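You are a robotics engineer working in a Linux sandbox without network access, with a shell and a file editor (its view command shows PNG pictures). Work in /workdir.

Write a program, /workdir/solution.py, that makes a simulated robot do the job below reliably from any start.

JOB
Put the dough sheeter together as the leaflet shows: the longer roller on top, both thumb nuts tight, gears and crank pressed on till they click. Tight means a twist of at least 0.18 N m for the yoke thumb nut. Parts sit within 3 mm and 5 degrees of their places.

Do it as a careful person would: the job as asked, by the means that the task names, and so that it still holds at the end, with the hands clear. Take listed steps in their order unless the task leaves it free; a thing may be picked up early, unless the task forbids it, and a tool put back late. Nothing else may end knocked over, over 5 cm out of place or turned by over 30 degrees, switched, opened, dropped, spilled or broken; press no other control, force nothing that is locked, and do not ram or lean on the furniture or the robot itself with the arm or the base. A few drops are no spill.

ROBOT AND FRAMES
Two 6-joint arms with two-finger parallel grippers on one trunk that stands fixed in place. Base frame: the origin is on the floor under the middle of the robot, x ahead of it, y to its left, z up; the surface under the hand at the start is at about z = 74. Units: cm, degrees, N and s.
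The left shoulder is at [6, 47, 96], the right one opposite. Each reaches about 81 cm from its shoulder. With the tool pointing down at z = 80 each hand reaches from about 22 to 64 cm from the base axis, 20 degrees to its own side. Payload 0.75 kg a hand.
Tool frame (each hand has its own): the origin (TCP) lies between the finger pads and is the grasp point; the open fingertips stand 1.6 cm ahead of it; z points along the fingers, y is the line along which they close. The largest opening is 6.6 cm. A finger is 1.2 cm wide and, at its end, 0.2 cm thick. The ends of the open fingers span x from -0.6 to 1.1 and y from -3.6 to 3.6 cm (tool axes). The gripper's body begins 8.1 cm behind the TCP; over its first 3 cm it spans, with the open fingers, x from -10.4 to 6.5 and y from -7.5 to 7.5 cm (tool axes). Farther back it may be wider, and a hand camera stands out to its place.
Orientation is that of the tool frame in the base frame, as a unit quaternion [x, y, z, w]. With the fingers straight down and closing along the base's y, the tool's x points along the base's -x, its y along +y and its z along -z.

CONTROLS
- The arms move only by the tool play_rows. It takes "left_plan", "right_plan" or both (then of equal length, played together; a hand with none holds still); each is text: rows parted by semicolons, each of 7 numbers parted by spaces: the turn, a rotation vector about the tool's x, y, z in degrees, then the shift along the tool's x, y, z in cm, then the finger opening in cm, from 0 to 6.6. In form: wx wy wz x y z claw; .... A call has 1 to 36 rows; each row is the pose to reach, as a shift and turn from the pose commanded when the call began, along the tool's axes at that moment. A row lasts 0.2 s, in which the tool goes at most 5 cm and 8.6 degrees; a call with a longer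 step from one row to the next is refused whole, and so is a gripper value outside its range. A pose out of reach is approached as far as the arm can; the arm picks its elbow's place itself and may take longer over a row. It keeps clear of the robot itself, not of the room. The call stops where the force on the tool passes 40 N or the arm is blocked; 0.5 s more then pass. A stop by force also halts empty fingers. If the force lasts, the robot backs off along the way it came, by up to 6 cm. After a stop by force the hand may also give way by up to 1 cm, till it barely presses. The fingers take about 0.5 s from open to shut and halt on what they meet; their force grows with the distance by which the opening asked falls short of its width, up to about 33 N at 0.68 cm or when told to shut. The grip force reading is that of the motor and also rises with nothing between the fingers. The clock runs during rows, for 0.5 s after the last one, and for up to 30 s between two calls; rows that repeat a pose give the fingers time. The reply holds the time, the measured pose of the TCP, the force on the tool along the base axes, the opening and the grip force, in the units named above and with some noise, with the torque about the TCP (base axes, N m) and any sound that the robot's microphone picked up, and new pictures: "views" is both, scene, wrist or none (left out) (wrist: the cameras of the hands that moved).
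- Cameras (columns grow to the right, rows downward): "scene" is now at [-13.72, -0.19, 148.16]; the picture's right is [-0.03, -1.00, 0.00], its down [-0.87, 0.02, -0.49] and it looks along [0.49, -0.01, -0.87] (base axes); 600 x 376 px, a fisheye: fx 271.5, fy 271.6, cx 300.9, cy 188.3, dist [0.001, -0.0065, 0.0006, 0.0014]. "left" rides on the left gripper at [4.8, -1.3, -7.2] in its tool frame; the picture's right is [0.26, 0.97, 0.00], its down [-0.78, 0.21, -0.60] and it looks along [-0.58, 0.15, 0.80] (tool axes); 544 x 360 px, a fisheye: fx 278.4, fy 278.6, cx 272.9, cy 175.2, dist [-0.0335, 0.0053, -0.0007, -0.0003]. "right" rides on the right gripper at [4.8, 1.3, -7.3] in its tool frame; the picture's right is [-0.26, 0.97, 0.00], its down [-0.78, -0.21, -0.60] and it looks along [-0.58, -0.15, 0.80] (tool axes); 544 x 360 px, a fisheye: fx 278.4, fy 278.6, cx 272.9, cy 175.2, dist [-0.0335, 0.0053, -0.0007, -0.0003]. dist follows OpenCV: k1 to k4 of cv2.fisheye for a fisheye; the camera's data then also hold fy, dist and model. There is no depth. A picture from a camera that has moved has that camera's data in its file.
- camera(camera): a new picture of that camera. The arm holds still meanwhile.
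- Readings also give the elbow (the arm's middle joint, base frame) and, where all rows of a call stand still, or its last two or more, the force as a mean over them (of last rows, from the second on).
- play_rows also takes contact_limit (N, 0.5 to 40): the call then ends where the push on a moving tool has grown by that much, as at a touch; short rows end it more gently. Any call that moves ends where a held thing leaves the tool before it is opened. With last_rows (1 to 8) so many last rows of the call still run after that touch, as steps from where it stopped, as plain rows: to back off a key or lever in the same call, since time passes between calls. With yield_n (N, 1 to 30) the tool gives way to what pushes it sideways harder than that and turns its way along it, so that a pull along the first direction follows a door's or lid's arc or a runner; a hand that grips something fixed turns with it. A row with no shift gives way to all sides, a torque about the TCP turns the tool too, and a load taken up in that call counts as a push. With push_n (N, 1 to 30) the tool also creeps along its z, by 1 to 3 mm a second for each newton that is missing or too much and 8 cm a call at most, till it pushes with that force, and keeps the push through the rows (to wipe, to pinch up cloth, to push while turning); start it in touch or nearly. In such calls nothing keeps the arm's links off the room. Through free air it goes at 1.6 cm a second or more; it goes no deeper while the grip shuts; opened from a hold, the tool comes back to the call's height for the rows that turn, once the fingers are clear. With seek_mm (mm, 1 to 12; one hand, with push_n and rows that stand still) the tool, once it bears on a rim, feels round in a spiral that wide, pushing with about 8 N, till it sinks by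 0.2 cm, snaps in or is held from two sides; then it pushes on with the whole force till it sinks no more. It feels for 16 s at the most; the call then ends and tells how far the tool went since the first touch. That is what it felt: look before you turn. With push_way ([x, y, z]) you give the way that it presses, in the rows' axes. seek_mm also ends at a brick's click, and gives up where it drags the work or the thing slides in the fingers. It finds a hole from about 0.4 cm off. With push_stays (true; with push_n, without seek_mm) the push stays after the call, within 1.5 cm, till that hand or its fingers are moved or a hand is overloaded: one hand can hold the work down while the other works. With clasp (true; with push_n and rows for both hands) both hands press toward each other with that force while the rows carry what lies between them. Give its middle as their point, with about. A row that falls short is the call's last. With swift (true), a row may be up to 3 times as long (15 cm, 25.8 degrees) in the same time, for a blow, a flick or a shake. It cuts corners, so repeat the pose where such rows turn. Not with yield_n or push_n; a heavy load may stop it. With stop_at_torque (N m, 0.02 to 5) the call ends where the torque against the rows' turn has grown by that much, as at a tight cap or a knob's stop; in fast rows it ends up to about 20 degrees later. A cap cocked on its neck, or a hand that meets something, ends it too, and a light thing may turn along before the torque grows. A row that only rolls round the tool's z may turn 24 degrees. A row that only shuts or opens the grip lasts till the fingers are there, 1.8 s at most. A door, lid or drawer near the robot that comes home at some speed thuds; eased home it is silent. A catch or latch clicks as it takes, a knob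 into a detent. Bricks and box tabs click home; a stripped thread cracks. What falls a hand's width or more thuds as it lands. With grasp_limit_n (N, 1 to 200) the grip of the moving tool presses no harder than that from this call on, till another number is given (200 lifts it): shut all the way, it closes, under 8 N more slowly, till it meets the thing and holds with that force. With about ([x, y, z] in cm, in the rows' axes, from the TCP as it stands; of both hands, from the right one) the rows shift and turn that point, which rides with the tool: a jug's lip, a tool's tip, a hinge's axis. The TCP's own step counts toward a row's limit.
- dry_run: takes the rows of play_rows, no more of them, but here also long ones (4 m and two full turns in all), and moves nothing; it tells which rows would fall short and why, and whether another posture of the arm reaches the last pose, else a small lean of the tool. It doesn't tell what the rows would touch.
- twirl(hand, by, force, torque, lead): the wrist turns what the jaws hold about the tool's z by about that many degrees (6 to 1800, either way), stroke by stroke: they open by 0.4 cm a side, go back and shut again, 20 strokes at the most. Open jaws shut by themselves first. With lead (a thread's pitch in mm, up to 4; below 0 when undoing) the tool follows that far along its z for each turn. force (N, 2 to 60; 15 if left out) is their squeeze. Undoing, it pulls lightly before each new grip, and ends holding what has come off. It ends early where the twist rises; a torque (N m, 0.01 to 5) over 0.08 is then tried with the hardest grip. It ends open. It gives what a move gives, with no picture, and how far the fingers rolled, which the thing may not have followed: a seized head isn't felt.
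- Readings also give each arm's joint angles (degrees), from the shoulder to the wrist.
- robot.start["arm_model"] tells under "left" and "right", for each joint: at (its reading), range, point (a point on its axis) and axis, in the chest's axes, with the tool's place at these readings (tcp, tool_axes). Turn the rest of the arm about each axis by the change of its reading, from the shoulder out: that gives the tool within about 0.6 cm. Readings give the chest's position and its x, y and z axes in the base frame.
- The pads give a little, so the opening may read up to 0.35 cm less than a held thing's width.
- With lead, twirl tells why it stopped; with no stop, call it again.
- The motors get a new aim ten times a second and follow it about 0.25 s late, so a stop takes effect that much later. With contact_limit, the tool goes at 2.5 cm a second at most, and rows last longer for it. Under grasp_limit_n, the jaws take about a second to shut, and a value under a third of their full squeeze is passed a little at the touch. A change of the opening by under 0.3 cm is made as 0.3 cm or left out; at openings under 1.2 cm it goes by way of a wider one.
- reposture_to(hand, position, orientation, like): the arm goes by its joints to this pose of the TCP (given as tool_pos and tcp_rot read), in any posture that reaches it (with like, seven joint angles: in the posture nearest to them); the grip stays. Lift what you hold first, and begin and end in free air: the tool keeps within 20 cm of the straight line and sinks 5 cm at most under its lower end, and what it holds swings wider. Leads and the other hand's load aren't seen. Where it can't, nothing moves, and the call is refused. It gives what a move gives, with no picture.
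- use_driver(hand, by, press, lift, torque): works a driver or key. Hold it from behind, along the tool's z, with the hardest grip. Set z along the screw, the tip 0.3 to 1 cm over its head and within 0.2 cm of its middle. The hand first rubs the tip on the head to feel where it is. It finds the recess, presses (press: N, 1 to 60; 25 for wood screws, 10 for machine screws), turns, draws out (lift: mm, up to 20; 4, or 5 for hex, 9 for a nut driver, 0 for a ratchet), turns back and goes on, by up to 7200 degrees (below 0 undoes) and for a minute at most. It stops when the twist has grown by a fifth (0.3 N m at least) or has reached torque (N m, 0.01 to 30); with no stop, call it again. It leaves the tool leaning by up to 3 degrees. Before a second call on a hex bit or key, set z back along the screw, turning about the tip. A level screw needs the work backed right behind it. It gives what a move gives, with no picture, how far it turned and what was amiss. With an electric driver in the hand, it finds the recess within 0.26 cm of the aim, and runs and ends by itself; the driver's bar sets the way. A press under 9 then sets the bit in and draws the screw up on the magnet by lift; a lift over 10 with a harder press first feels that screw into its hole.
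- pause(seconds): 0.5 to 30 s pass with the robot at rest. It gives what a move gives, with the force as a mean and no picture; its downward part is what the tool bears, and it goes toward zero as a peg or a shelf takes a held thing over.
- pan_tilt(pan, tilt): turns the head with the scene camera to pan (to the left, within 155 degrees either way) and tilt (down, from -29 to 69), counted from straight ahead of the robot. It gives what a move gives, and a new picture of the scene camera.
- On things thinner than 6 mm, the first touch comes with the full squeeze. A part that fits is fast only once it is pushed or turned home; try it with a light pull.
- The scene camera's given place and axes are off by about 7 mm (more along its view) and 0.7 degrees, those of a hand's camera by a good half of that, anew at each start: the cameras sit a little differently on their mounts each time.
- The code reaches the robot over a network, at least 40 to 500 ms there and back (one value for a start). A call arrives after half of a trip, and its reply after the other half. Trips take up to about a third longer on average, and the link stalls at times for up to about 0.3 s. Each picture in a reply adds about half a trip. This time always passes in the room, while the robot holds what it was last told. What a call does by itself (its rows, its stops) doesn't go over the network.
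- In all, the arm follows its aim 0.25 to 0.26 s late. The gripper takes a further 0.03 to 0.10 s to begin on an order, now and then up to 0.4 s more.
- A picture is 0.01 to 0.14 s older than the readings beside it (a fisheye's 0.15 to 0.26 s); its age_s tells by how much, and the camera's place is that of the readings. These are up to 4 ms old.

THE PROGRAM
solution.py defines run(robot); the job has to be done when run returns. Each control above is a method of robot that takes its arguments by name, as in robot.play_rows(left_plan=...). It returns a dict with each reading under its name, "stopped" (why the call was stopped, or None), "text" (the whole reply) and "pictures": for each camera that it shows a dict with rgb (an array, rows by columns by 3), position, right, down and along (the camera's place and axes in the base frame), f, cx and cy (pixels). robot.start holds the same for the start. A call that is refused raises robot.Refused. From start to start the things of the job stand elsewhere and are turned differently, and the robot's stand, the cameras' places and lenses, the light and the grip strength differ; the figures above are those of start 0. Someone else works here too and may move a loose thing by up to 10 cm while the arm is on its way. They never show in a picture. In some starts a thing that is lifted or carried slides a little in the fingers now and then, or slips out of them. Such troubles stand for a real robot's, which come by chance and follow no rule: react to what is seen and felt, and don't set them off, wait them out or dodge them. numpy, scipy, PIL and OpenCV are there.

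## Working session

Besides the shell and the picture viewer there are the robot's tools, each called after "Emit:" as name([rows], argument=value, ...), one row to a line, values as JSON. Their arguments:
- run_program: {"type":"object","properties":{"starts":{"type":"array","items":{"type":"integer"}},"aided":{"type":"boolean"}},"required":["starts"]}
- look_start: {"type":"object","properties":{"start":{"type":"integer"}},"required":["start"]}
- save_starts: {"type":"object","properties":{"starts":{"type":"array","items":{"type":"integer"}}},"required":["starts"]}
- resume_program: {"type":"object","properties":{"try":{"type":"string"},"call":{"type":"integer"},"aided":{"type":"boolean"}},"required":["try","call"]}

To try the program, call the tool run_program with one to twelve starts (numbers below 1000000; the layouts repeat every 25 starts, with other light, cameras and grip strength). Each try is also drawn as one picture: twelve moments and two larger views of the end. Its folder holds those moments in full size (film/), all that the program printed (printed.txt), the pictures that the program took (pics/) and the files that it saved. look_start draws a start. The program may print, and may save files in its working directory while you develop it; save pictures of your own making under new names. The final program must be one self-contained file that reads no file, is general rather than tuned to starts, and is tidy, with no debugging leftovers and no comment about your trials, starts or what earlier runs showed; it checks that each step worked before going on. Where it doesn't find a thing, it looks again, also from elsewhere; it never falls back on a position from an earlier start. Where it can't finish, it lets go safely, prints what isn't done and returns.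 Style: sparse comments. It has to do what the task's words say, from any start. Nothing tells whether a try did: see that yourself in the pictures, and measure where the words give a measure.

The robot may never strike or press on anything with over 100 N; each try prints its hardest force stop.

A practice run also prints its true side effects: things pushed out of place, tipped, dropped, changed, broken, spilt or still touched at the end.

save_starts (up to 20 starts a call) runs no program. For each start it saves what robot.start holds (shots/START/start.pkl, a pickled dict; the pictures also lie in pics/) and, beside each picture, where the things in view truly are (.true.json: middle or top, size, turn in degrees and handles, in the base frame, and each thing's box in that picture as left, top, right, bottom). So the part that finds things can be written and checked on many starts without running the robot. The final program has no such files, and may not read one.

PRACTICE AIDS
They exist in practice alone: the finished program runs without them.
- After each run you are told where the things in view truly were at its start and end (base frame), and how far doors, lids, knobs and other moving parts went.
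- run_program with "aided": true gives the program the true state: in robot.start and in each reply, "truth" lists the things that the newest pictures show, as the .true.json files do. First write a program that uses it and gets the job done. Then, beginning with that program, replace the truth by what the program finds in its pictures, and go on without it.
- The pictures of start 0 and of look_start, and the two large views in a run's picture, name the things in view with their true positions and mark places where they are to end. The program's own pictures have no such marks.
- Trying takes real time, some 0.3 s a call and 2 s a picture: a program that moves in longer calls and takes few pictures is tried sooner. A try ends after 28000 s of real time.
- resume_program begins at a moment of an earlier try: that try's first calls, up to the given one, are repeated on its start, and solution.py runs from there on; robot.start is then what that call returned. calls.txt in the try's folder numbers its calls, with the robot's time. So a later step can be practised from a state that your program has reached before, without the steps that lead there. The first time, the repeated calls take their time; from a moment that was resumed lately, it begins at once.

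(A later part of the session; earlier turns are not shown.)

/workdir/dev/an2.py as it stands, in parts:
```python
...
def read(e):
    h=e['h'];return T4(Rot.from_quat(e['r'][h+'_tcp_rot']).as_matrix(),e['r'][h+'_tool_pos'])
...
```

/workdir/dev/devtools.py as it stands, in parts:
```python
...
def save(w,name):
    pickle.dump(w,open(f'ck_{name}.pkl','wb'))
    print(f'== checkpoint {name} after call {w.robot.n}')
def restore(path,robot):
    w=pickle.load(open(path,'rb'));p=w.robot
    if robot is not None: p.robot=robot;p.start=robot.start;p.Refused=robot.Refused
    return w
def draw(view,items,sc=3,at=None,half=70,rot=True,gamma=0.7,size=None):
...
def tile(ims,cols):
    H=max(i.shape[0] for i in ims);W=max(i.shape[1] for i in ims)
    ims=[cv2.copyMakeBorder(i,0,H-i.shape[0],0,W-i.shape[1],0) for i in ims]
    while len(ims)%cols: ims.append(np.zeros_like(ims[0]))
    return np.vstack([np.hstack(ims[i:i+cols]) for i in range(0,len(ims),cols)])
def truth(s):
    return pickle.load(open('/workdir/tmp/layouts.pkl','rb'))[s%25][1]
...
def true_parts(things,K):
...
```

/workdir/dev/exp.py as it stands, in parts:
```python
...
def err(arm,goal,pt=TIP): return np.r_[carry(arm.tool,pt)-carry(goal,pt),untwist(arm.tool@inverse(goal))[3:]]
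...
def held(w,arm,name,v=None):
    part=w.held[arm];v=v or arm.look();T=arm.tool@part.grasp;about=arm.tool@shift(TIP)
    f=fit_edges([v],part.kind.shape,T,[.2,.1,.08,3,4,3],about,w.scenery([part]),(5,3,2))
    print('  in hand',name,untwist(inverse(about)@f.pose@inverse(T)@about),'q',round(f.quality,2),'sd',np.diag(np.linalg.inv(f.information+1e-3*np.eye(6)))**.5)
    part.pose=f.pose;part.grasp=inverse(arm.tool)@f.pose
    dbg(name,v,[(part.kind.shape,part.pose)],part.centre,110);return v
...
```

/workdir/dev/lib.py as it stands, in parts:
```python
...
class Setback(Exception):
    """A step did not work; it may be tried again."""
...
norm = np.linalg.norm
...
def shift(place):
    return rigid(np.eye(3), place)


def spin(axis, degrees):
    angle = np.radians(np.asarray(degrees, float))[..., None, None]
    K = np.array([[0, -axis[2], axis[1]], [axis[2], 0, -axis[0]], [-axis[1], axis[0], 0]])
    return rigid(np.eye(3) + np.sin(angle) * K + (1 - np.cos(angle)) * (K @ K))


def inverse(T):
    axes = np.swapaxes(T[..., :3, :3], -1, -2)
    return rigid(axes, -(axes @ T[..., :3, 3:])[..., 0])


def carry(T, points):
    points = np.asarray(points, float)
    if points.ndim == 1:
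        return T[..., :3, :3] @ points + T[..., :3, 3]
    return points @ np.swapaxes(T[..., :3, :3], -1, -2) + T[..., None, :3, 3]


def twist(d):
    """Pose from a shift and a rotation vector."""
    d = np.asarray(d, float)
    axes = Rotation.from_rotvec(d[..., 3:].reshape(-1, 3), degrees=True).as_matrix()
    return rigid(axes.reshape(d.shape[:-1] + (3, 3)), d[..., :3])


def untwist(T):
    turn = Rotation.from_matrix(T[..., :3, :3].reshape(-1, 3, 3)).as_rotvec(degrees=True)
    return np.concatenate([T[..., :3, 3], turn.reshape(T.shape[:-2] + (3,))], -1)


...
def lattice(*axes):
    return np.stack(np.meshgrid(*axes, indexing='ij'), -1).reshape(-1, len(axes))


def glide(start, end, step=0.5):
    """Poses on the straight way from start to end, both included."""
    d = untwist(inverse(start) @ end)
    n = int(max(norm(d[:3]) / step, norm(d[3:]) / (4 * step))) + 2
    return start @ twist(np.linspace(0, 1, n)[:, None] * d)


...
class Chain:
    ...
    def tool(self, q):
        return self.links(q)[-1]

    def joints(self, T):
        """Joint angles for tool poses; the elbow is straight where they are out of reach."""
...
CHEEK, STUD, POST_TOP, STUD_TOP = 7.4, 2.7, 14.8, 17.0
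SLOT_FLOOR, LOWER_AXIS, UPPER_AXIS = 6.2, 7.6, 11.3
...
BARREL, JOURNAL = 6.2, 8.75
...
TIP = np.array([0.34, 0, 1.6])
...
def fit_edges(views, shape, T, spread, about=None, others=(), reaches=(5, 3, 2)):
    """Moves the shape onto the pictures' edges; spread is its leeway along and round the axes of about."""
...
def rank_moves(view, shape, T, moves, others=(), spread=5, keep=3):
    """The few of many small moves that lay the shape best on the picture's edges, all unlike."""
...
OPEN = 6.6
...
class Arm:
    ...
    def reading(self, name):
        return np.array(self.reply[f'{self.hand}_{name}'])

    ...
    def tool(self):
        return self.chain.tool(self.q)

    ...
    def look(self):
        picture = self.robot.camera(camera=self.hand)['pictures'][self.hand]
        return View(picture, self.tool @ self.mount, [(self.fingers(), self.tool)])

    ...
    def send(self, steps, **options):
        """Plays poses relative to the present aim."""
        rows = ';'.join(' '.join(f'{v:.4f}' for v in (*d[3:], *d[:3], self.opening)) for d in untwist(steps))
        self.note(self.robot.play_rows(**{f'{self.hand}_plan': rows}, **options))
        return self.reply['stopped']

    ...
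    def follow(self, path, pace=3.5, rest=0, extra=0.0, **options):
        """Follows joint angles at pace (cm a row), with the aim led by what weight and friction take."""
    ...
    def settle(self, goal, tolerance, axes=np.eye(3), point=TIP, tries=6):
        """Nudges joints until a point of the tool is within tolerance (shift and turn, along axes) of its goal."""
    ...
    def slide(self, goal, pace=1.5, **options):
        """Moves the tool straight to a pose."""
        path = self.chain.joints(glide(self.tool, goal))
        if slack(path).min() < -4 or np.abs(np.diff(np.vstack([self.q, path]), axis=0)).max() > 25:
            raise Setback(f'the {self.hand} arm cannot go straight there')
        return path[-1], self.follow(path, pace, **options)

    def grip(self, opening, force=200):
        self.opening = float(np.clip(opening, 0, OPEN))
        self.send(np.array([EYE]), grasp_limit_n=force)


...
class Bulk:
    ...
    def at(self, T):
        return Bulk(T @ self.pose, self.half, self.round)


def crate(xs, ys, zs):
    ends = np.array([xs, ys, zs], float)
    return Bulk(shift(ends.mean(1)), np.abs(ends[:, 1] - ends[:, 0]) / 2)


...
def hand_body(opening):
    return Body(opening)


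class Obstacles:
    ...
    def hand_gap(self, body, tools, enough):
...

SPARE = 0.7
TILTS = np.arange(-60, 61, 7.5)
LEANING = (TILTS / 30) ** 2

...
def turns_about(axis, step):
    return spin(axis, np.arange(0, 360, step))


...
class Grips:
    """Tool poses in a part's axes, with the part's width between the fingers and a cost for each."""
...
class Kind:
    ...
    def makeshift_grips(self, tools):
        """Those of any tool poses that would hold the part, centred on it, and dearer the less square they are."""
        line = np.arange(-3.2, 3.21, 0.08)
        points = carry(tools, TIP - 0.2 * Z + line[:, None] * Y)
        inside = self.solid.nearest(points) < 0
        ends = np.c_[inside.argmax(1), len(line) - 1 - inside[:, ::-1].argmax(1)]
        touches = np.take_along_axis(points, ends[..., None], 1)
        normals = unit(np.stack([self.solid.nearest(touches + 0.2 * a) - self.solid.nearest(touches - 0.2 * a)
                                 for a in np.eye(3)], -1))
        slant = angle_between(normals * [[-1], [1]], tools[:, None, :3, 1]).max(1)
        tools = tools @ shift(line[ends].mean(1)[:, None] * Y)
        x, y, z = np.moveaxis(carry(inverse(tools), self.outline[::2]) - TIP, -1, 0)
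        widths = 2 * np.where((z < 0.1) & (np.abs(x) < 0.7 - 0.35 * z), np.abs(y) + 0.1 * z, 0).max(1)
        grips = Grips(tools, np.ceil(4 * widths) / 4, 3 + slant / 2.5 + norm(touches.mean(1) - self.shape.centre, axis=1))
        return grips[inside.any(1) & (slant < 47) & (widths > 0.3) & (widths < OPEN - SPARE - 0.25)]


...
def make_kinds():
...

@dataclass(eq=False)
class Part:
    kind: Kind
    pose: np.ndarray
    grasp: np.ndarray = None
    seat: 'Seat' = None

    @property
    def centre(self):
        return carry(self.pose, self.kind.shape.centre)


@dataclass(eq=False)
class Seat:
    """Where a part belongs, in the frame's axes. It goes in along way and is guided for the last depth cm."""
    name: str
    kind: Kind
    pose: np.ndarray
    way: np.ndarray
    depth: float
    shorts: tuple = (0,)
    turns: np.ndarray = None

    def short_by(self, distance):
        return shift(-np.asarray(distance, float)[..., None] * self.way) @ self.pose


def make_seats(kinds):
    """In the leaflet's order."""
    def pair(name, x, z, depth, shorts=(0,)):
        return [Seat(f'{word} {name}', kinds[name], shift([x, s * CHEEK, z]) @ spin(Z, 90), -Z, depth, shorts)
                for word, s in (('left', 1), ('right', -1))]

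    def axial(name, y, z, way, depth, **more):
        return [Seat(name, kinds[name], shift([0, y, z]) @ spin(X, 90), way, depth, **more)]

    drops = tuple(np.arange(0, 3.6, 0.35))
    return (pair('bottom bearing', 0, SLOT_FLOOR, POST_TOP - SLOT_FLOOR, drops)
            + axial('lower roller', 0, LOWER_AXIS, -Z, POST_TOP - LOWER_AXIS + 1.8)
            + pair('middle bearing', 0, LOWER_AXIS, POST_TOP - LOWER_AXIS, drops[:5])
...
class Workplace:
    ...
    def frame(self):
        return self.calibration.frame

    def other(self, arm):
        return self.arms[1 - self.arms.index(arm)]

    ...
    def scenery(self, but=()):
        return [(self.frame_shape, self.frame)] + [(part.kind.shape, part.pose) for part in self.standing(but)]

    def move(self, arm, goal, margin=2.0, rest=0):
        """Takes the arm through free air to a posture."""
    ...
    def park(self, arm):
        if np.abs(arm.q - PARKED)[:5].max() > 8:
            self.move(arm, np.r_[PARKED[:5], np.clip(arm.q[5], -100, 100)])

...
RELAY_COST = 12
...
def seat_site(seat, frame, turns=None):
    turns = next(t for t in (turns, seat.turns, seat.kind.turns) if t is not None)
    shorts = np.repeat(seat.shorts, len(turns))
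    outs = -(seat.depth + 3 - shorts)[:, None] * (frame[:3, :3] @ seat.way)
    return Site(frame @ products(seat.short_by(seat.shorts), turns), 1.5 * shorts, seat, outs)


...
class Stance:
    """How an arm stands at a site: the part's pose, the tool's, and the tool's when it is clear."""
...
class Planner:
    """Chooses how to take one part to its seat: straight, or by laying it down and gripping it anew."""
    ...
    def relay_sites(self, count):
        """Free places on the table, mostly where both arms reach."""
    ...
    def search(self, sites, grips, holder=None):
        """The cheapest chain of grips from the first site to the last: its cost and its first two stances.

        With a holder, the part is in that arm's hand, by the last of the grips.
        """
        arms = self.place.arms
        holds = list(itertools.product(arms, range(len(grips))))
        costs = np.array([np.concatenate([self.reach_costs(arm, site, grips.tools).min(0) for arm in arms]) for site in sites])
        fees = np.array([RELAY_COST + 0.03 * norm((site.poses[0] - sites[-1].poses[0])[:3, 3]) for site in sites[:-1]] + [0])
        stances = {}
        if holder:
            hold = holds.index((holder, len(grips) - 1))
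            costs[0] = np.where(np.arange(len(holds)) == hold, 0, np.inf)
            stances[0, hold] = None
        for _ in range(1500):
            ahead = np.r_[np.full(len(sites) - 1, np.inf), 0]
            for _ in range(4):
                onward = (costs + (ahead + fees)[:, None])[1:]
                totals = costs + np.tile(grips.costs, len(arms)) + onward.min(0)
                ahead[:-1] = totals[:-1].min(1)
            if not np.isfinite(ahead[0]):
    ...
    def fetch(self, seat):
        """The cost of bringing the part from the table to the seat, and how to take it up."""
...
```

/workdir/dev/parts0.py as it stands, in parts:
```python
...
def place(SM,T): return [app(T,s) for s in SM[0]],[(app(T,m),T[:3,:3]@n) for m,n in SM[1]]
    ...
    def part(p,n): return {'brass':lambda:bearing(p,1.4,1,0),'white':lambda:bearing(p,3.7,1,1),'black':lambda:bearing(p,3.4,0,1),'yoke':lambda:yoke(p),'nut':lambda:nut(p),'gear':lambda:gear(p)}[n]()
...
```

View /workdir/tmp/a.png

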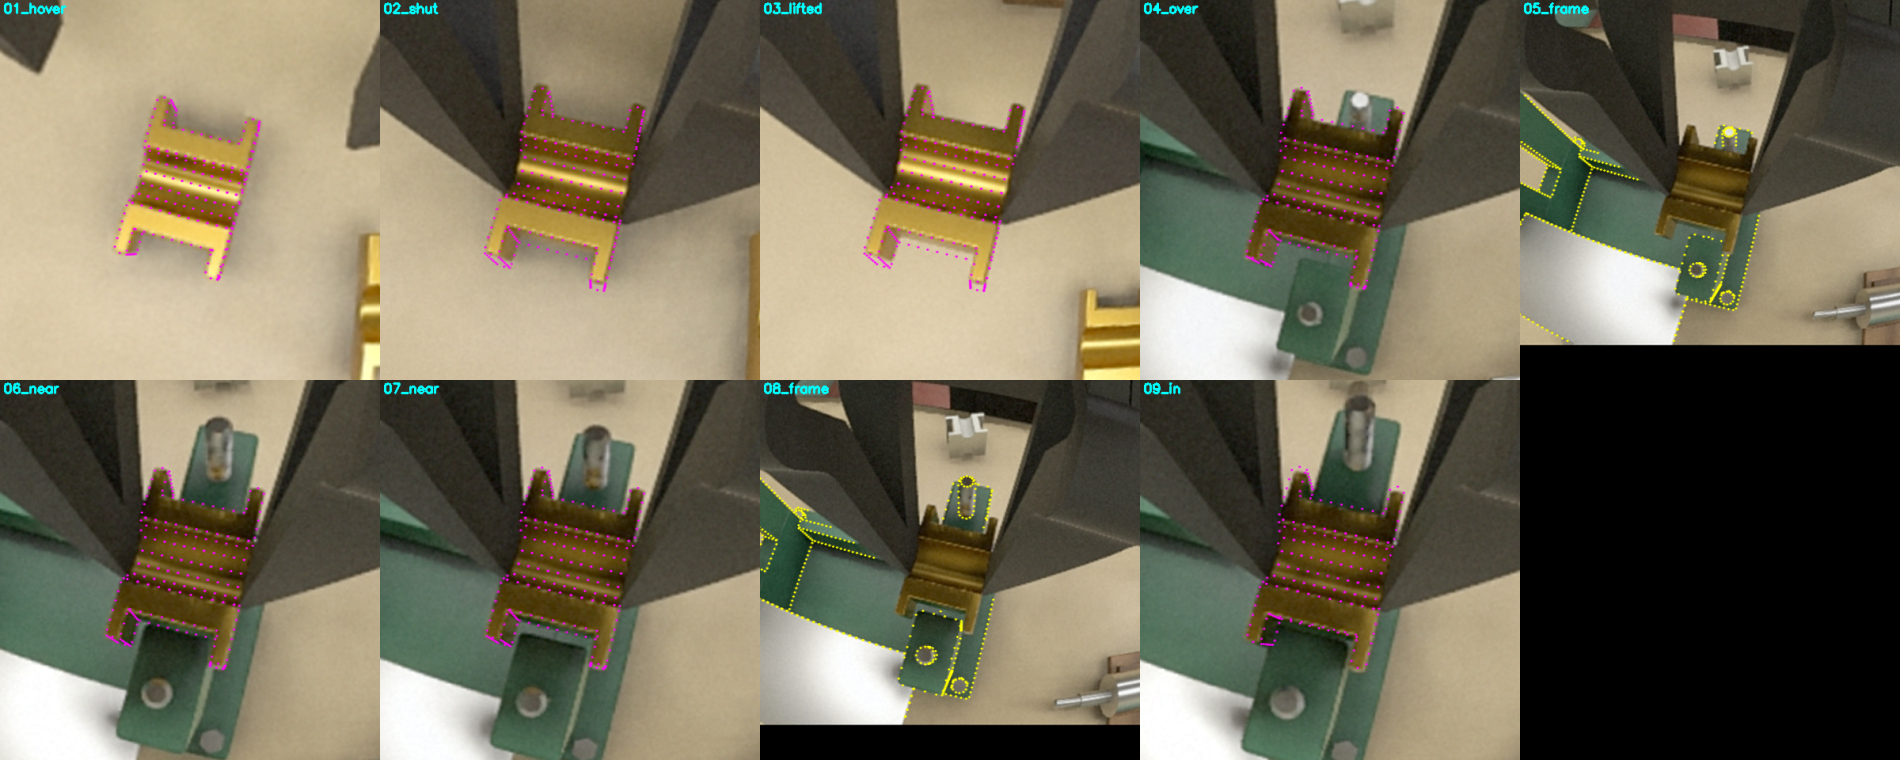

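```bash
cd /workdir && cat > solution.py <<'E'
import sys; sys.path.insert(0,'/workdir/dev')
from exp import *
def run(robot):
    w=restore('/workdir/runs/014_start0/ck_near.pkl',robot);seat=w.seats[0];arm=w.arms[0];part=w.held[arm];F=w.F
    G=lambda h,o=(0,0):shift([*o,0])@F@seat.short_by(seat.depth+h)@w.turn@inverse(part.grasp)
    pt=part.grasp[:3,3]
    def spiral(o,press=.6):
        for r in (.12,.22,.32):
            t=np.radians(np.arange(0,361,30))
            path=[G(-press,np.array(o)+r*np.array([np.cos(a),np.sin(a)])) for a in t]
            t0=arm.reply['t'];arm.follow(arm.chain.joints(np.array(path)),pace=.1)
            e=err(arm,G(0),pt);print('   ring',r,e[:3],arm.reading('wrist_force'),round(arm.reply['t']-t0,1))
            if e[2]<-.25: break
    def seek():
        down=-arm.tool[:3,:3].T@Z
        arm.send(np.array([EYE]*2),push_n=3,seek_mm=4,push_way=down.tolist())
        print('   seek',err(arm,G(0),pt)[:3],arm.reply['stopped'],[l for l in arm.reply['text'].splitlines() if not l.startswith(('left','right','chest','head'))])
    for k,o in enumerate([(.12,0),(-.12,0),(0,.12),(0,-.12),(.2,0),(0,-.2),(-.2,.2),(.2,.15)]):
        arm.slide(G(.4,o),pace=.6);arm.settle(G(.4,o),[.06,.06,.2,1,1,.8],point=pt,tries=3);e0=err(arm,G(0),pt)
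        arm.slide(G(-.6,o),pace=.3);e=err(arm,G(0),pt);print(o,'from',e0[:3],'to',e[:3],arm.reading('wrist_force'),arm.width)
        if e[2]>-.25:
            if k<7: spiral(o)
            else:
                arm.slide(G(.2,o),pace=.5);seek();break
        arm.slide(G(.6,err(arm,G(0),pt)[:2]),pace=.5)
    held(w,arm,'end')
E
```

```text
(no output)
```

Emit:
resume_program(try="014_start0", call=57)

```text
start 0: the program ran to its end; ended at 222 s after 47 calls; force stops 0; side effects: pd low is still touched; picture: runs/015_start0/film.png
truly, at the start (base frame, cm): brass bottom bearing middle [28.8, 24.3, 74.7], turned 95.0 degrees; brass bottom bearing middle [27.6, 18.6, 74.7], turned 106.0 degrees; white middle bearing middle [52.1, 2.7, 75.9], turned 28.0 degrees; white middle bearing middle [23.3, -0.6, 75.9], turned 21.0 degrees; black top bearing middle [27.5, 10.7, 75.7], turned 163.0 degrees; black top bearing middle [61.3, 7.8, 75.7], turned -173.0 degrees; lower sheeter roller middle [42.8, 20.7, 76.6], turned 13.0 degrees; upper sheeter roller middle [50.5, 21.7, 76.6], turned -167.0 degrees; green sheeter yoke middle [50.6, -28.2, 74.5], turned -100.0 degrees; green sheeter yoke middle [37.8, -38.2, 74.5], turned -52.0 degrees; yoke thumb nut middle [66.1, -27.7, 74.6], turned -149.0 degrees; yoke thumb nut middle [43.8, -21.2, 74.6], turned 88.0 degrees; white sheeter gear middle [49.5, -54.8, 75.1], turned -161.0 degrees; red sheeter gear middle [32.7, -28.1, 75.1], turned 70.0 degrees; sheeter crank middle [57.7, -8.6, 75.0], turned 36.0 degrees; roller rest middle [46.4, 22.5, 74.7], turned -77.0 degrees
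truly, at the end (base frame, cm): brass bottom bearing middle [40.0, 2.4, 83.5], turned -90.0 degrees; brass bottom bearing middle [27.6, 18.6, 74.7], turned 106.0 degrees; white middle bearing middle [52.1, 2.7, 75.9], turned 28.0 degrees; white middle bearing middle [23.3, -0.6, 75.9], turned 21.0 degrees; black top bearing middle [27.5, 10.7, 75.7], turned 163.0 degrees; black top bearing middle [61.3, 7.8, 75.7], turned -173.0 degrees; lower sheeter roller middle [42.8, 20.7, 76.6], turned 13.0 degrees; upper sheeter roller middle [50.5, 21.7, 76.6], turned -167.0 degrees; green sheeter yoke middle [50.6, -28.2, 74.5], turned -100.0 degrees; green sheeter yoke middle [37.8, -38.2, 74.5], turned -52.0 degrees; yoke thumb nut middle [43.8, -21.2, 74.6], turned 88.0 degrees; white sheeter gear middle [49.5, -54.8, 75.1], turned -161.0 degrees; red sheeter gear middle [32.7, -28.1, 75.1], turned 70.0 degrees; sheeter crank middle [57.7, -8.6, 75.0], turned 36.0 degrees; roller rest middle [46.4, 22.5, 74.7], turned -77.0 degrees; dough sheeter leaflet middle [75.4, 3.5, 87.3], turned -86.0 degrees
(0.12, 0) from [ 0.12 -0.02  0.39] to [ 0.02 -0.07 -0.69] [ 0.8 -0.5  0.7] 2.24
(-0.12, 0) from [-0.13 -0.09  0.43] to [-0.05 -0.02 -0.65] [ 1.4 -1.2  1.7] 2.24
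(0, 0.12) from [0.04 0.1  0.42] to [-0.02 -0.   -0.56] [ 0.5 -1.3  0.8] 2.24
(0, -0.12) from [-0.05 -0.09  0.42] to [-0.04 -0.06 -1.06] [ 1.8 -2.4  0.5] 2.24
(0.2, 0) from [0.25 0.   0.28] to [ 0.   -0.06 -0.76] [ 0.7 -0.8  1.1] 2.24
(0, -0.2) from [-0.01 -0.24  0.41] to [ 0.09 -0.4  -0.09] [-0.3 -1.2 13.6] 2.24
   ring 0.12 [ 0.12 -0.5  -0.09] [ 4.2 -5.6  3.2] 4.1
   ring 0.22 [ 0.03 -0.11 -0.61] [ 0.2 -1.1  2.2] 5.6
(-0.2, 0.2) from [-0.25  0.2   0.33] to [-0.21 -0.06 -0.06] [ 0.3 -0.9 12.2] 2.24
   ring 0.12 [-0.06 -0.01 -0.44] [ 4.3 -7.5 -0.4] 4.0
(0.2, 0.15) from [0.3  0.06 0.39] to [ 0.37  0.01 -0.06] [ 1.  -1.2  9.2] 2.24
   seek [-0.06  0.   -6.05] None ['t: 222.0', 'the left tool went since the first touch: [-0.39, 0.25, -5.98]']
  in hand end [ 0.    0.01 -0.   -0.48  1.33 -0.49] q 0.55 sd [0.05 0.03 0.07 1.68 1.58 0.62]
```

```bash
cd /workdir
cat > dev/build.py <<'E'
import glob,sys
src=''.join(open(f).read() for f in sorted(glob.glob('/workdir/src/*.py')))
open('/workdir/dev/lib.py','w').write(src+'''
def say(*a): print(*[np.round(x,2) if isinstance(x,(float,np.floating)) else x for x in a],flush=True)
def dbg(*a,**k): pass
''')
if 'final' in sys.argv:
    src=''.join(l for l in src.splitlines(True) if not l.rstrip().endswith('# dbg'))
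    open('/workdir/solution.py','w').write(src)
print(len(src.splitlines()),'lines')
E
python - <<'E'
s=open('/workdir/src/60_kinds.py').read()
a=s.index("@dataclass(eq=False)\nclass Seat")
s=s[:a]+'''@dataclass(eq=False)
class Seat:
    """Where a part belongs, in the frame's axes.

    It goes in along way, is guided for the last depth cm, may snag at the catches and is let go at one of the shorts.
    """
    name: str
    kind: Kind
    pose: np.ndarray
    way: np.ndarray
    depth: float
    catches: tuple
    shorts: tuple = (0,)
    turns: np.ndarray = None

    def short_by(self, distance):
        return shift(-np.asarray(distance, float)[..., None] * self.way) @ self.pose


def make_seats(kinds):
    """In the leaflet's order."""
    def pair(name, x, z, top, *catches, **more):
        return [Seat(f'{word} {name}', kinds[name], shift([x, s * CHEEK, z]) @ spin(Z, 90), -Z, top - z, (top - z, *catches), **more)
                for word, s in (('left', 1), ('right', -1))]

    def roller(name, z):
        return [Seat(name, kinds[name], shift(z * Z) @ spin(X, 90), -Z, POST_TOP + 1.8 - z, (1.7,))]

    def on_shaft(name, y, z, *catches, **more):
        return [Seat(name, kinds[name], shift([0, y, z]) @ spin(X, 90), Y, catches[0], catches, **more)]

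    drops = tuple(np.arange(0, 3.6, 0.35))
    return (pair('bottom bearing', 0, SLOT_FLOOR, POST_TOP, shorts=drops) + roller('lower roller', LOWER_AXIS)
            + pair('middle bearing', 0, LOWER_AXIS, POST_TOP, 1.7) + roller('upper roller', UPPER_AXIS)
            + pair('top bearing', 0, UPPER_AXIS, POST_TOP, 1.7)
            + pair('yoke', 0, POST_TOP, STUD_TOP, 1.0) + pair('thumb nut', -STUD, POST_TOP + 1, STUD_TOP)
            + on_shaft('white gear', -JOURNAL, LOWER_AXIS, 2.0) + on_shaft('red gear', -JOURNAL, UPPER_AXIS, 3.5, 0.95)
            + on_shaft('crank', -JOURNAL - 2.2, UPPER_AXIS, 1.3, turns=turns_about(Z, 15)))
'''
open('/workdir/src/60_kinds.py','w').write(s)

s=open('/workdir/src/72_plan.py').read()
s=s.replace('''        stances = {}
        if holder:''','''        costs[-1, np.tile(grips.costs, len(arms)) >= MAKESHIFT] = np.inf
        stances = {}
        if holder:''')
s+='''
    def onward(self, arm, seat, firm=True):
        """Where to take the part that an arm holds: to its seat, or to a place on the table."""
        held = Grips(inverse(self.part.grasp)[None], arm.width, 0 if firm else MAKESHIFT)
        goal = seat_site(seat, self.place.frame)
        stance = self.stance(arm, goal, held[0]) if firm else Stance()
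        for relays in (80, 240):
            if stance.cost > 2 * RELAY_COST:
                found = self.search([goal, *self.relay_sites(relays), goal], self.kind.grips + held, arm)
                stance = found[2] or stance
                if found[2]:
                    break
        return stance
'''
s=s.replace('''            costs[0] = np.where(''','''            costs[:, np.arange(len(holds)) % len(grips) == len(grips) - 1] += np.where(np.array(arms) == holder, 0, np.inf)
            costs[0] = np.where(''')
open('/workdir/src/72_plan.py','w').write(s)
s=open('/workdir/src/60_kinds.py').read()
s=s.replace("SPARE = 0.7\n","SPARE = 0.7\nMAKESHIFT = 14\n").replace("3 + slant / 2.5 + norm(","MAKESHIFT + slant / 2.5 + norm(")
open('/workdir/src/60_kinds.py','w').write(s)
E
cat > src/80_handle.py <<'E'


# ---------------------------------------------------------------- taking, laying down, putting in

class Handling(Workplace):
    def refind(self, part, view):
        fit = fit_edges([view], part.kind.shape, part.pose, [.5, .5, .04, .2, .2, 4], shift(part.centre), self.scenery([part]), (7, 5, 3, 2))
        say('  refit', carry(fit.pose, part.kind.shape.centre) - part.centre, untwist(fit.pose @ inverse(part.pose))[3:], 'q', fit.quality)  # dbg
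        part.pose = fit.pose
        dbg('hover', view, [(part.kind.shape, part.pose)], part.centre)  # dbg
        return True

    def widest(self, part, way, width):
        """The widest opening, up to a generous one, with which the hand passes along a way."""
        obstacles = self.obstacles(but=[part])
        spares = [s for s in (2.4, 1.8, 1.2) if width + s <= OPEN]
        return width + next((s for s in spares if obstacles.hand_gap(hand_body(round(width + s, 1)), way, 0.3).min() > 0.12), SPARE)

    def take(self, part, stance):
        arm, before = stance.arm, part.pose
        self.park(self.other(arm))
        arm.opening = self.widest(part, glide(stance.clear, stance.tool, 1.0), stance.width)
        self.move(arm, arm.chain.joints(stance.clear), rest=2)
        self.refind(part, arm.look())
        tool, clear = part.pose @ inverse(before) @ np.array([stance.tool, stance.clear])
        arm.slide(tool, pace=1.2, contact_limit=20)
        arm.settle(tool, [0.15, 0.15, 0.1, 2, 2, 2], tries=3)
        say('  at part', err(arm, tool), 'open', arm.opening)  # dbg
        arm.grip(0)
        say('  width', arm.width, 'of', stance.width, 'z', arm.tool[:3, 2], arm.reading('wrist_force'))  # dbg
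        centring = shift(-carry(inverse(arm.tool) @ tool, TIP)[1] * Y)
        part.grasp, self.held[arm], arm.load = centring @ inverse(arm.tool) @ part.pose, part, part.kind.weight
        arm.slide(clear, rest=2)
        say('  lifted', arm.width, arm.reading('wrist_force'), err(arm, clear))  # dbg
        self.check_hold(arm, arm.look())

    def check_hold(self, arm, view):
        """Whether the held part has slid in the fingers; its grasp is brought up to date."""
        part, tips = self.held[arm], arm.tool @ shift(TIP)
        shape, expected, others = part.kind.shape, arm.tool @ part.grasp, self.scenery()
        if arm.width < 0.2:
            raise Setback(f'the {part.kind.name} is not in the fingers')
        firm = fit_edges([view], shape, expected, [0.05, 0.03, 0.02, 0.3, 0.3, 0.6], tips, others, (4, 3, 2))
        moves = tips @ twist(lattice(np.arange(-0.8, 0.81, 0.1), [0], np.arange(-0.3, 1.01, 0.1), [0], np.arange(-42, 43, 6), [0])) @ inverse(tips)
        loose = max((fit_edges([view], shape, T, [0.15, 0.04, 0.15, 1, 5, 1], tips, others, (4, 3, 2))
                     for T in [expected] + rank_moves(view, shape, expected, moves, others)), key=lambda fit: fit.quality)
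        slid = loose.quality > 1.2 * firm.quality
        say('  hold', 'SLID' if slid else '', untwist(inverse(tips) @ firm.pose @ inverse(expected) @ tips), 'q', firm.quality, '| loose', untwist(inverse(tips) @ loose.pose @ inverse(expected) @ tips), loose.quality)  # dbg
        part.pose = (loose if slid else firm).pose
        part.grasp = inverse(arm.tool) @ part.pose
        dbg('hold', view, [(shape, part.pose)], carry(tips, np.zeros(3)), 120)  # dbg
        return slid

    def let_go(self, arm, clear, spare):
        part = self.held.pop(arm)
        part.pose, arm.load = arm.tool @ part.grasp, 0.0
        arm.grip(arm.width + spare + 0.1)
        arm.slide(clear, pace=1.2, rest=2)

    def lay(self, stance):
        arm = stance.arm
        part = self.held[arm]
        self.move(arm, arm.chain.joints(stance.clear))
        arm.slide(shift(0.4 * Z) @ stance.tool, pace=1.2)
        arm.slide(shift(-0.15 * Z) @ stance.tool, pace=0.3)
        say('  laid', err(arm, stance.tool), arm.reading('wrist_force'))  # dbg
        self.let_go(arm, stance.clear, self.widest(part, glide(stance.clear, stance.tool, 1.0), stance.width) - stance.width)
        part.pose = stance.pose
        self.refind(part, arm.look())

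    def frame_near(self, view, seat):
        """The frame's pose as this picture has it, which makes up for what the calibration leaves."""
        about = self.frame @ shift(seat.short_by(seat.catches[0])[:3, 3])
        others = [(part.kind.shape, part.pose) for part in self.parts if part.seat or part in self.held.values()]
        fit = fit_edges([view], self.frame_shape, self.frame, [0.1, 0.1, 0.03, 0.15, 0.15, 0.2], about, others, (4, 3, 2))
        say('  frame', untwist(inverse(about) @ fit.pose @ inverse(self.frame) @ about), 'q', fit.quality, fit.support)  # dbg
        return fit.pose if fit.quality > 0.45 else self.frame


class Approach:
    """A held part on its way into a seat. Distances count back from the seat."""

    def __init__(self, arm, part, stance, frame, nominal):
        self.arm, self.part, self.seat = arm, part, stance.site.seat
        planned = inverse(nominal) @ stance.pose
        home = self.seat.pose @ self.seat.kind.turns[0]
        self.short = min(self.seat.shorts, key=lambda d: abs((carry(home, part.kind.shape.centre) - carry(planned, part.kind.shape.centre)) @ self.seat.way - d))
        self.home = frame @ shift(self.short * self.seat.way) @ planned
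        self.way = frame[:3, :3] @ self.seat.way
        self.across = frame[:3, 0], np.cross(self.way, frame[:3, 0])
        self.aside = np.zeros(3)

    def tool(self, distance, aside=0, turn=0):
        about = shift(self.home[:3, 3] - distance * self.way + self.aside + aside)
        return about @ spin(self.way, turn) @ shift(-self.home[:3, 3]) @ self.home @ inverse(self.part.grasp)

    @property
    def offset(self):
        return (self.arm.tool @ self.part.grasp - self.home)[:3, 3]

    @property
    def left(self):
        return -self.offset @ self.way

    def line_up(self, distance):
        self.arm.slide(self.tool(distance), pace=1.2)
        self.arm.settle(self.tool(distance), [0.08, 0.08, 0.25, 1, 1, 0.8], np.column_stack([*self.across, self.way]),
                        self.part.grasp[:3, 3], tries=3)
        say('  lined up', self.offset, untwist(self.arm.tool @ inverse(self.tool(0)))[3:])  # dbg

    def feel_past(self, catch, press=0.65, sink=0.3):
        """Presses on, and circles ever wider until the part has sunk past the catch."""
        self.arm.slide(self.tool(catch - press), pace=0.35)
        for radius in (0.1, 0.18, 0.26, 0.34, 0.22, None):
            say('  feel', catch, 'left', self.left, self.offset, self.arm.reading('wrist_force'))  # dbg
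            if self.left < catch - sink:
                return
            if radius is None:
                raise Setback(f'the {self.seat.name} does not go in')
            t = np.radians(np.arange(0, 361, 30))
            ring = [self.tool(catch - press, radius * (np.cos(a) * self.across[0] + np.sin(a) * self.across[1]), 6 * radius * np.sin(2 * a)) for a in t]
            self.arm.follow(self.arm.chain.joints(np.array(ring)), pace=0.14)


def err(arm, goal, pt=TIP): return np.r_[carry(arm.tool, pt) - carry(goal, pt), untwist(arm.tool @ inverse(goal))[3:]]  # dbg
E
cat > src/85_job.py <<'E'


# ---------------------------------------------------------------- the job

class Assembly(Handling):
    def bring(self, seat):
        """Ends with a part for the seat in a hand, just before the seat."""
        for _ in range(5):
            if not self.held:
                plans = [(Planner(self, part).fetch(seat), part) for part in self.parts if part.kind is seat.kind and not part.seat]
                (cost, first, second), part = min(plans, key=lambda plan: plan[0][0])
                say(seat.name, 'cost', cost, first.arm.hand, 'direct' if second.site.seat else 'relay', 't', first.arm.reply['t'], 'call', self.robot.n)  # dbg
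                self.take(part, first)
            (arm, part), = self.held.items()
            stance = Planner(self, part).onward(arm, seat)
            if not stance.site.seat:
                self.lay(stance)
                continue
            self.move(arm, arm.chain.joints(stance.clear), rest=2)
            view = arm.look()
            if not self.check_hold(arm, view):
                return Approach(arm, part, stance, self.frame_near(view, seat), self.frame)
        raise Setback(f'the {seat.name} could not be brought to the frame')

    def lower_in(self, approach):
        arm, part, seat = approach.arm, approach.part, approach.seat
        say('  short', approach.short, 'z', arm.tool[:3, 2])  # dbg
        for catch in seat.catches:
            approach.line_up(catch + 0.4) if catch == seat.catches[0] else arm.slide(approach.tool(catch + 0.3), pace=0.8)
            approach.feel_past(catch)
        arm.slide(approach.tool(approach.short or -0.35), pace=0.7)
        say('  down', approach.left, approach.offset, arm.reading('wrist_force'))  # dbg
        self.let_go(arm, approach.tool(seat.depth + 2), 0.5)
        part.pose, part.seat = approach.home, seat
        view = arm.look()
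        dbg('seated', view, [(part.kind.shape, part.pose, (255, 0, 255), self.scenery([part]))], part.centre, 90)  # dbg
E
python dev/build.py
cat > dev/exp.py <<'E'
from devtools import *
n_dbg=[0]
def dbg(name,view,items,at,half=80):
    n_dbg[0]+=1;cv2.imwrite(f'dbg_{n_dbg[0]:03d}_{name}.png',draw(view,items,at=at,half=half,size=380))
lib.dbg=dbg
def setup(robot,s=0):
    w=restore(f'/workdir/runs/011_start{s}/ck_cal.pkl',robot);w.__class__=Assembly
    w.kinds=make_kinds();w.seats=make_seats(w.kinds);w.parts=true_parts(truth(s),w.kinds)
    for p in w.parts: p.pose=shift([-.2,.1,0])@p.pose
    w.leaflet=[crate((26,50),(-32,32),(0,27)).at(w.frame)]
    return w
def resume(path,robot):
    w=restore('/workdir/runs/'+path,robot);K=make_kinds();S=make_seats(K)
    for p in w.parts:
        p.kind=K[p.kind.name];p.seat=p.seat and [s for s in S if s.name==p.seat.name][0]
    w.kinds,w.seats=K,S
    return w
E
cat > solution.py <<'E'
import sys; sys.path.insert(0,'/workdir/dev')
from exp import *
def run(robot):
    w=setup(robot)
    for k,seat in enumerate(w.seats[:10]):
        w.lower_in(w.bring(seat));save(w,f's{k}')
E
```

```text
1644 lines
```

Emit:
resume_program(try="011_start0", call=36)

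```text
start 0: the program crashed; ended at 393 s after 112 calls; force stops 0; side effects: pd mid is still touched; picture: runs/016_start0/film.png
truly, at the start (base frame, cm): brass bottom bearing middle [28.8, 24.3, 74.7], turned 95.0 degrees; brass bottom bearing middle [27.6, 18.6, 74.7], turned 106.0 degrees; white middle bearing middle [52.1, 2.7, 75.9], turned 28.0 degrees; white middle bearing middle [23.3, -0.6, 75.9], turned 21.0 degrees; black top bearing middle [27.5, 10.7, 75.7], turned 163.0 degrees; black top bearing middle [61.3, 7.8, 75.7], turned -173.0 degrees; lower sheeter roller middle [42.8, 20.7, 76.6], turned 13.0 degrees; upper sheeter roller middle [50.5, 21.7, 76.6], turned -167.0 degrees; green sheeter yoke middle [50.6, -28.2, 74.5], turned -100.0 degrees; green sheeter yoke middle [37.8, -38.2, 74.5], turned -52.0 degrees; yoke thumb nut middle [66.1, -27.7, 74.6], turned -149.0 degrees; yoke thumb nut middle [43.8, -21.2, 74.6], turned 88.0 degrees; white sheeter gear middle [49.5, -54.8, 75.1], turned -161.0 degrees; red sheeter gear middle [32.7, -28.1, 75.1], turned 70.0 degrees; sheeter crank middle [57.7, -8.6, 75.0], turned 36.0 degrees; roller rest middle [46.4, 22.5, 74.7], turned -77.0 degrees
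truly, at the end (base frame, cm): brass bottom bearing middle [40.0, -12.4, 80.9], turned 90.0 degrees; brass bottom bearing middle [40.0, 2.4, 80.9], turned -90.0 degrees; white middle bearing middle [40.0, -12.4, 85.1], turned 90.0 degrees; white middle bearing middle [40.0, 2.3, 83.5], turned -90.0 degrees; black top bearing middle [27.5, 10.7, 75.7], turned 163.0 degrees; black top bearing middle [61.3, 7.8, 75.7], turned -173.0 degrees; lower sheeter roller middle [40.0, -6.0, 81.6], turned 0.0 degrees; upper sheeter roller middle [50.5, 21.7, 76.6], turned -167.0 degrees; green sheeter yoke middle [50.6, -28.2, 74.5], turned -100.0 degrees; green sheeter yoke middle [37.8, -38.2, 74.5], turned -52.0 degrees; yoke thumb nut middle [66.1, -27.7, 74.6], turned -149.0 degrees; yoke thumb nut middle [43.8, -21.2, 74.6], turned 88.0 degrees; white sheeter gear middle [49.5, -54.8, 75.1], turned -161.0 degrees; red sheeter gear middle [32.7, -28.1, 75.1], turned 70.0 degrees; sheeter crank middle [57.7, -8.6, 75.0], turned 36.0 degrees; roller rest middle [46.4, 22.5, 74.7], turned -77.0 degrees
6 -0.12 -0.1   0.03] q 0.71 307.49
  short 0 z [ 0.14  0.   -0.99]
  lined up [-0.01  0.03  7.52] [0.07 0.07 0.26]
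  feel 7.2 left 6.48 [-0.04  0.03  6.48] [-0.3 -0.2  0.3]
  feel 1.7 left 0.99 [-0.    0.05  0.99] [ 0.4 -0.7  0.5]
  down -0.02 [ 0.01 -0.   -0.02] [-3.   4.2  6.8]
== checkpoint s3 after call 115
right middle bearing cost 18.85 left relay t 275.4 call 115
  refit [-0.07  0.11  0.04] [ 0.06 -0.05  0.25] q 0.68
  at part [0.01 0.02 0.05 0.08 0.05 0.05] open 4.7
  width 2.24 of 2.3 z [ 0.38 -0.7  -0.61] [-1.   1.2  1.7]
  lifted 2.24 [ 3.4 -2.4 -2.2] [-0.08  0.05 -0.17  0.38 -0.04 -0.41]
  hold  [-0.14 -0.03  0.    0.2  -0.09  0.45] q 0.67 | loose [-0.16 -0.01  0.2   0.58  4.02  0.28] 0.71
  laid [-0.08 -0.07  0.02 -0.28 -0.05  0.13] [-2.3  3.2  2.2]
  refit [ 0.02 -0.1   0.03] [-0.04 -0.19  1.21] q 0.68
right middle bearing cost 0.0 right direct t 199.2 call 127
  refit [-0.15 -0.04 -0.  ] [ 0.03 -0.06 -0.76] q 0.57
  at part [ 0.03 -0.03  0.07 -0.03 -0.08 -0.01] open 4.7
  width 2.21 of 2.3 z [ 0.01  0.   -1.  ] [0.8 0.7 5.4]
  lifted 2.21 [ 0.  -0.7 -3. ] [-0.11 -0.06 -0.1  -0.17  0.26  0.12]
  hold  [-0.    0.01 -0.01 -0.07  0.18  0.37] q 0.59 | loose [ 0.01  0.02 -0.02 -0.15  0.37  0.39] 0.59
  hold  [-0.01 -0.01  0.   -0.16  0.04 -0.05] q 0.59 | loose [-0.01 -0.01  0.01 -0.34  0.13 -0.08] 0.59
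  frame [-0.02 -0.04  0.01 -0.03  0.02  0.04] q 0.69 278.5
  short 0 z [-0.  0. -1.]
  lined up [-0.02  0.02  7.75] [ 0.03  0.02 -0.17]
  feel 7.2 left 6.63 [-0.01  0.01  6.63] [-0.4  1.2  1. ]
  feel 1.7 left 1.67 [0.08 0.04 1.67] [-2.1 -2.4 14.2]
  feel 1.7 left 1.69 [0.06 0.07 1.69] [-2.7 -2.1  3.8]
  feel 1.7 left 1.69 [0.06 0.07 1.69] [-2.8 -1.7  1.1]
  feel 1.7 left 1.69 [0.07 0.08 1.69] [-0.8 -0.6  5.2]
  feel 1.7 left 1.68 [0.04 0.07 1.68] [-3.3 -0.8  4.9]
  feel 1.7 left 1.67 [0.05 0.06 1.67] [-1.   1.1  4.7]
Traceback (most recent call last):
  File "solution.py", line 6, in run
    w.lower_in(w.bring(seat));save(w,f's{k}')
    ~~~~~~~~~~^^^^^^^^^^^^^^^
  File "/workdir/dev/lib.py", line 1638, in lower_in
    approach.feel_past(catch)
    ~~~~~~~~~~~~~~~~~~^^^^^^^
  File "/workdir/dev/lib.py", line 1602, in feel_past
    raise Setback(f'the {self.seat.name} does not go in')
lib.Setback: the right middle bearing does not go in
```

```bash
cd /workdir; ls; ls dev src runs; wc -l src/*
```

```text
dev
pics
runs
shots
solution.py
src
start0
tmp
dev:
__pycache__
an1.py
an2.py
an3.py
an4.py
an5.py
an6.py
an7.py
ba0.py
build.py
crop.py
devtools.py
exp.py
fg0.py
fg1.py
fg2.py
fg3.py
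fr0.py
fr1.py
frs.py
gfit.py
kin.py
lib.py
mont.py
mv.py
p1.py
p2.py
p3.py
parts0.py
shapefit.py
show.py
v1.py
v2.py
v3.py
v4.py
vis.py

runs:
002_start1
004_start0
005_start0
006_start0
007_start3
008_start0
008_start13
008_start8
009_start0
010_start0
011_start0
011_start8
012_start0
013_start0
014_start0
015_start0
016_start0

src:
10_space.py
20_shapes.py
30_sight.py
40_arm.py
50_room.py
55_calib.py
60_kinds.py
70_cell.py
72_plan.py
80_handle.py
85_job.py
  167 src/10_space.py
  178 src/20_shapes.py
  178 src/30_sight.py
  168 src/40_arm.py
  184 src/50_room.py
   98 src/55_calib.py
  205 src/60_kinds.py
  119 src/70_cell.py
  186 src/72_plan.py
  125 src/80_handle.py
   36 src/85_job.py
 1644 total
```

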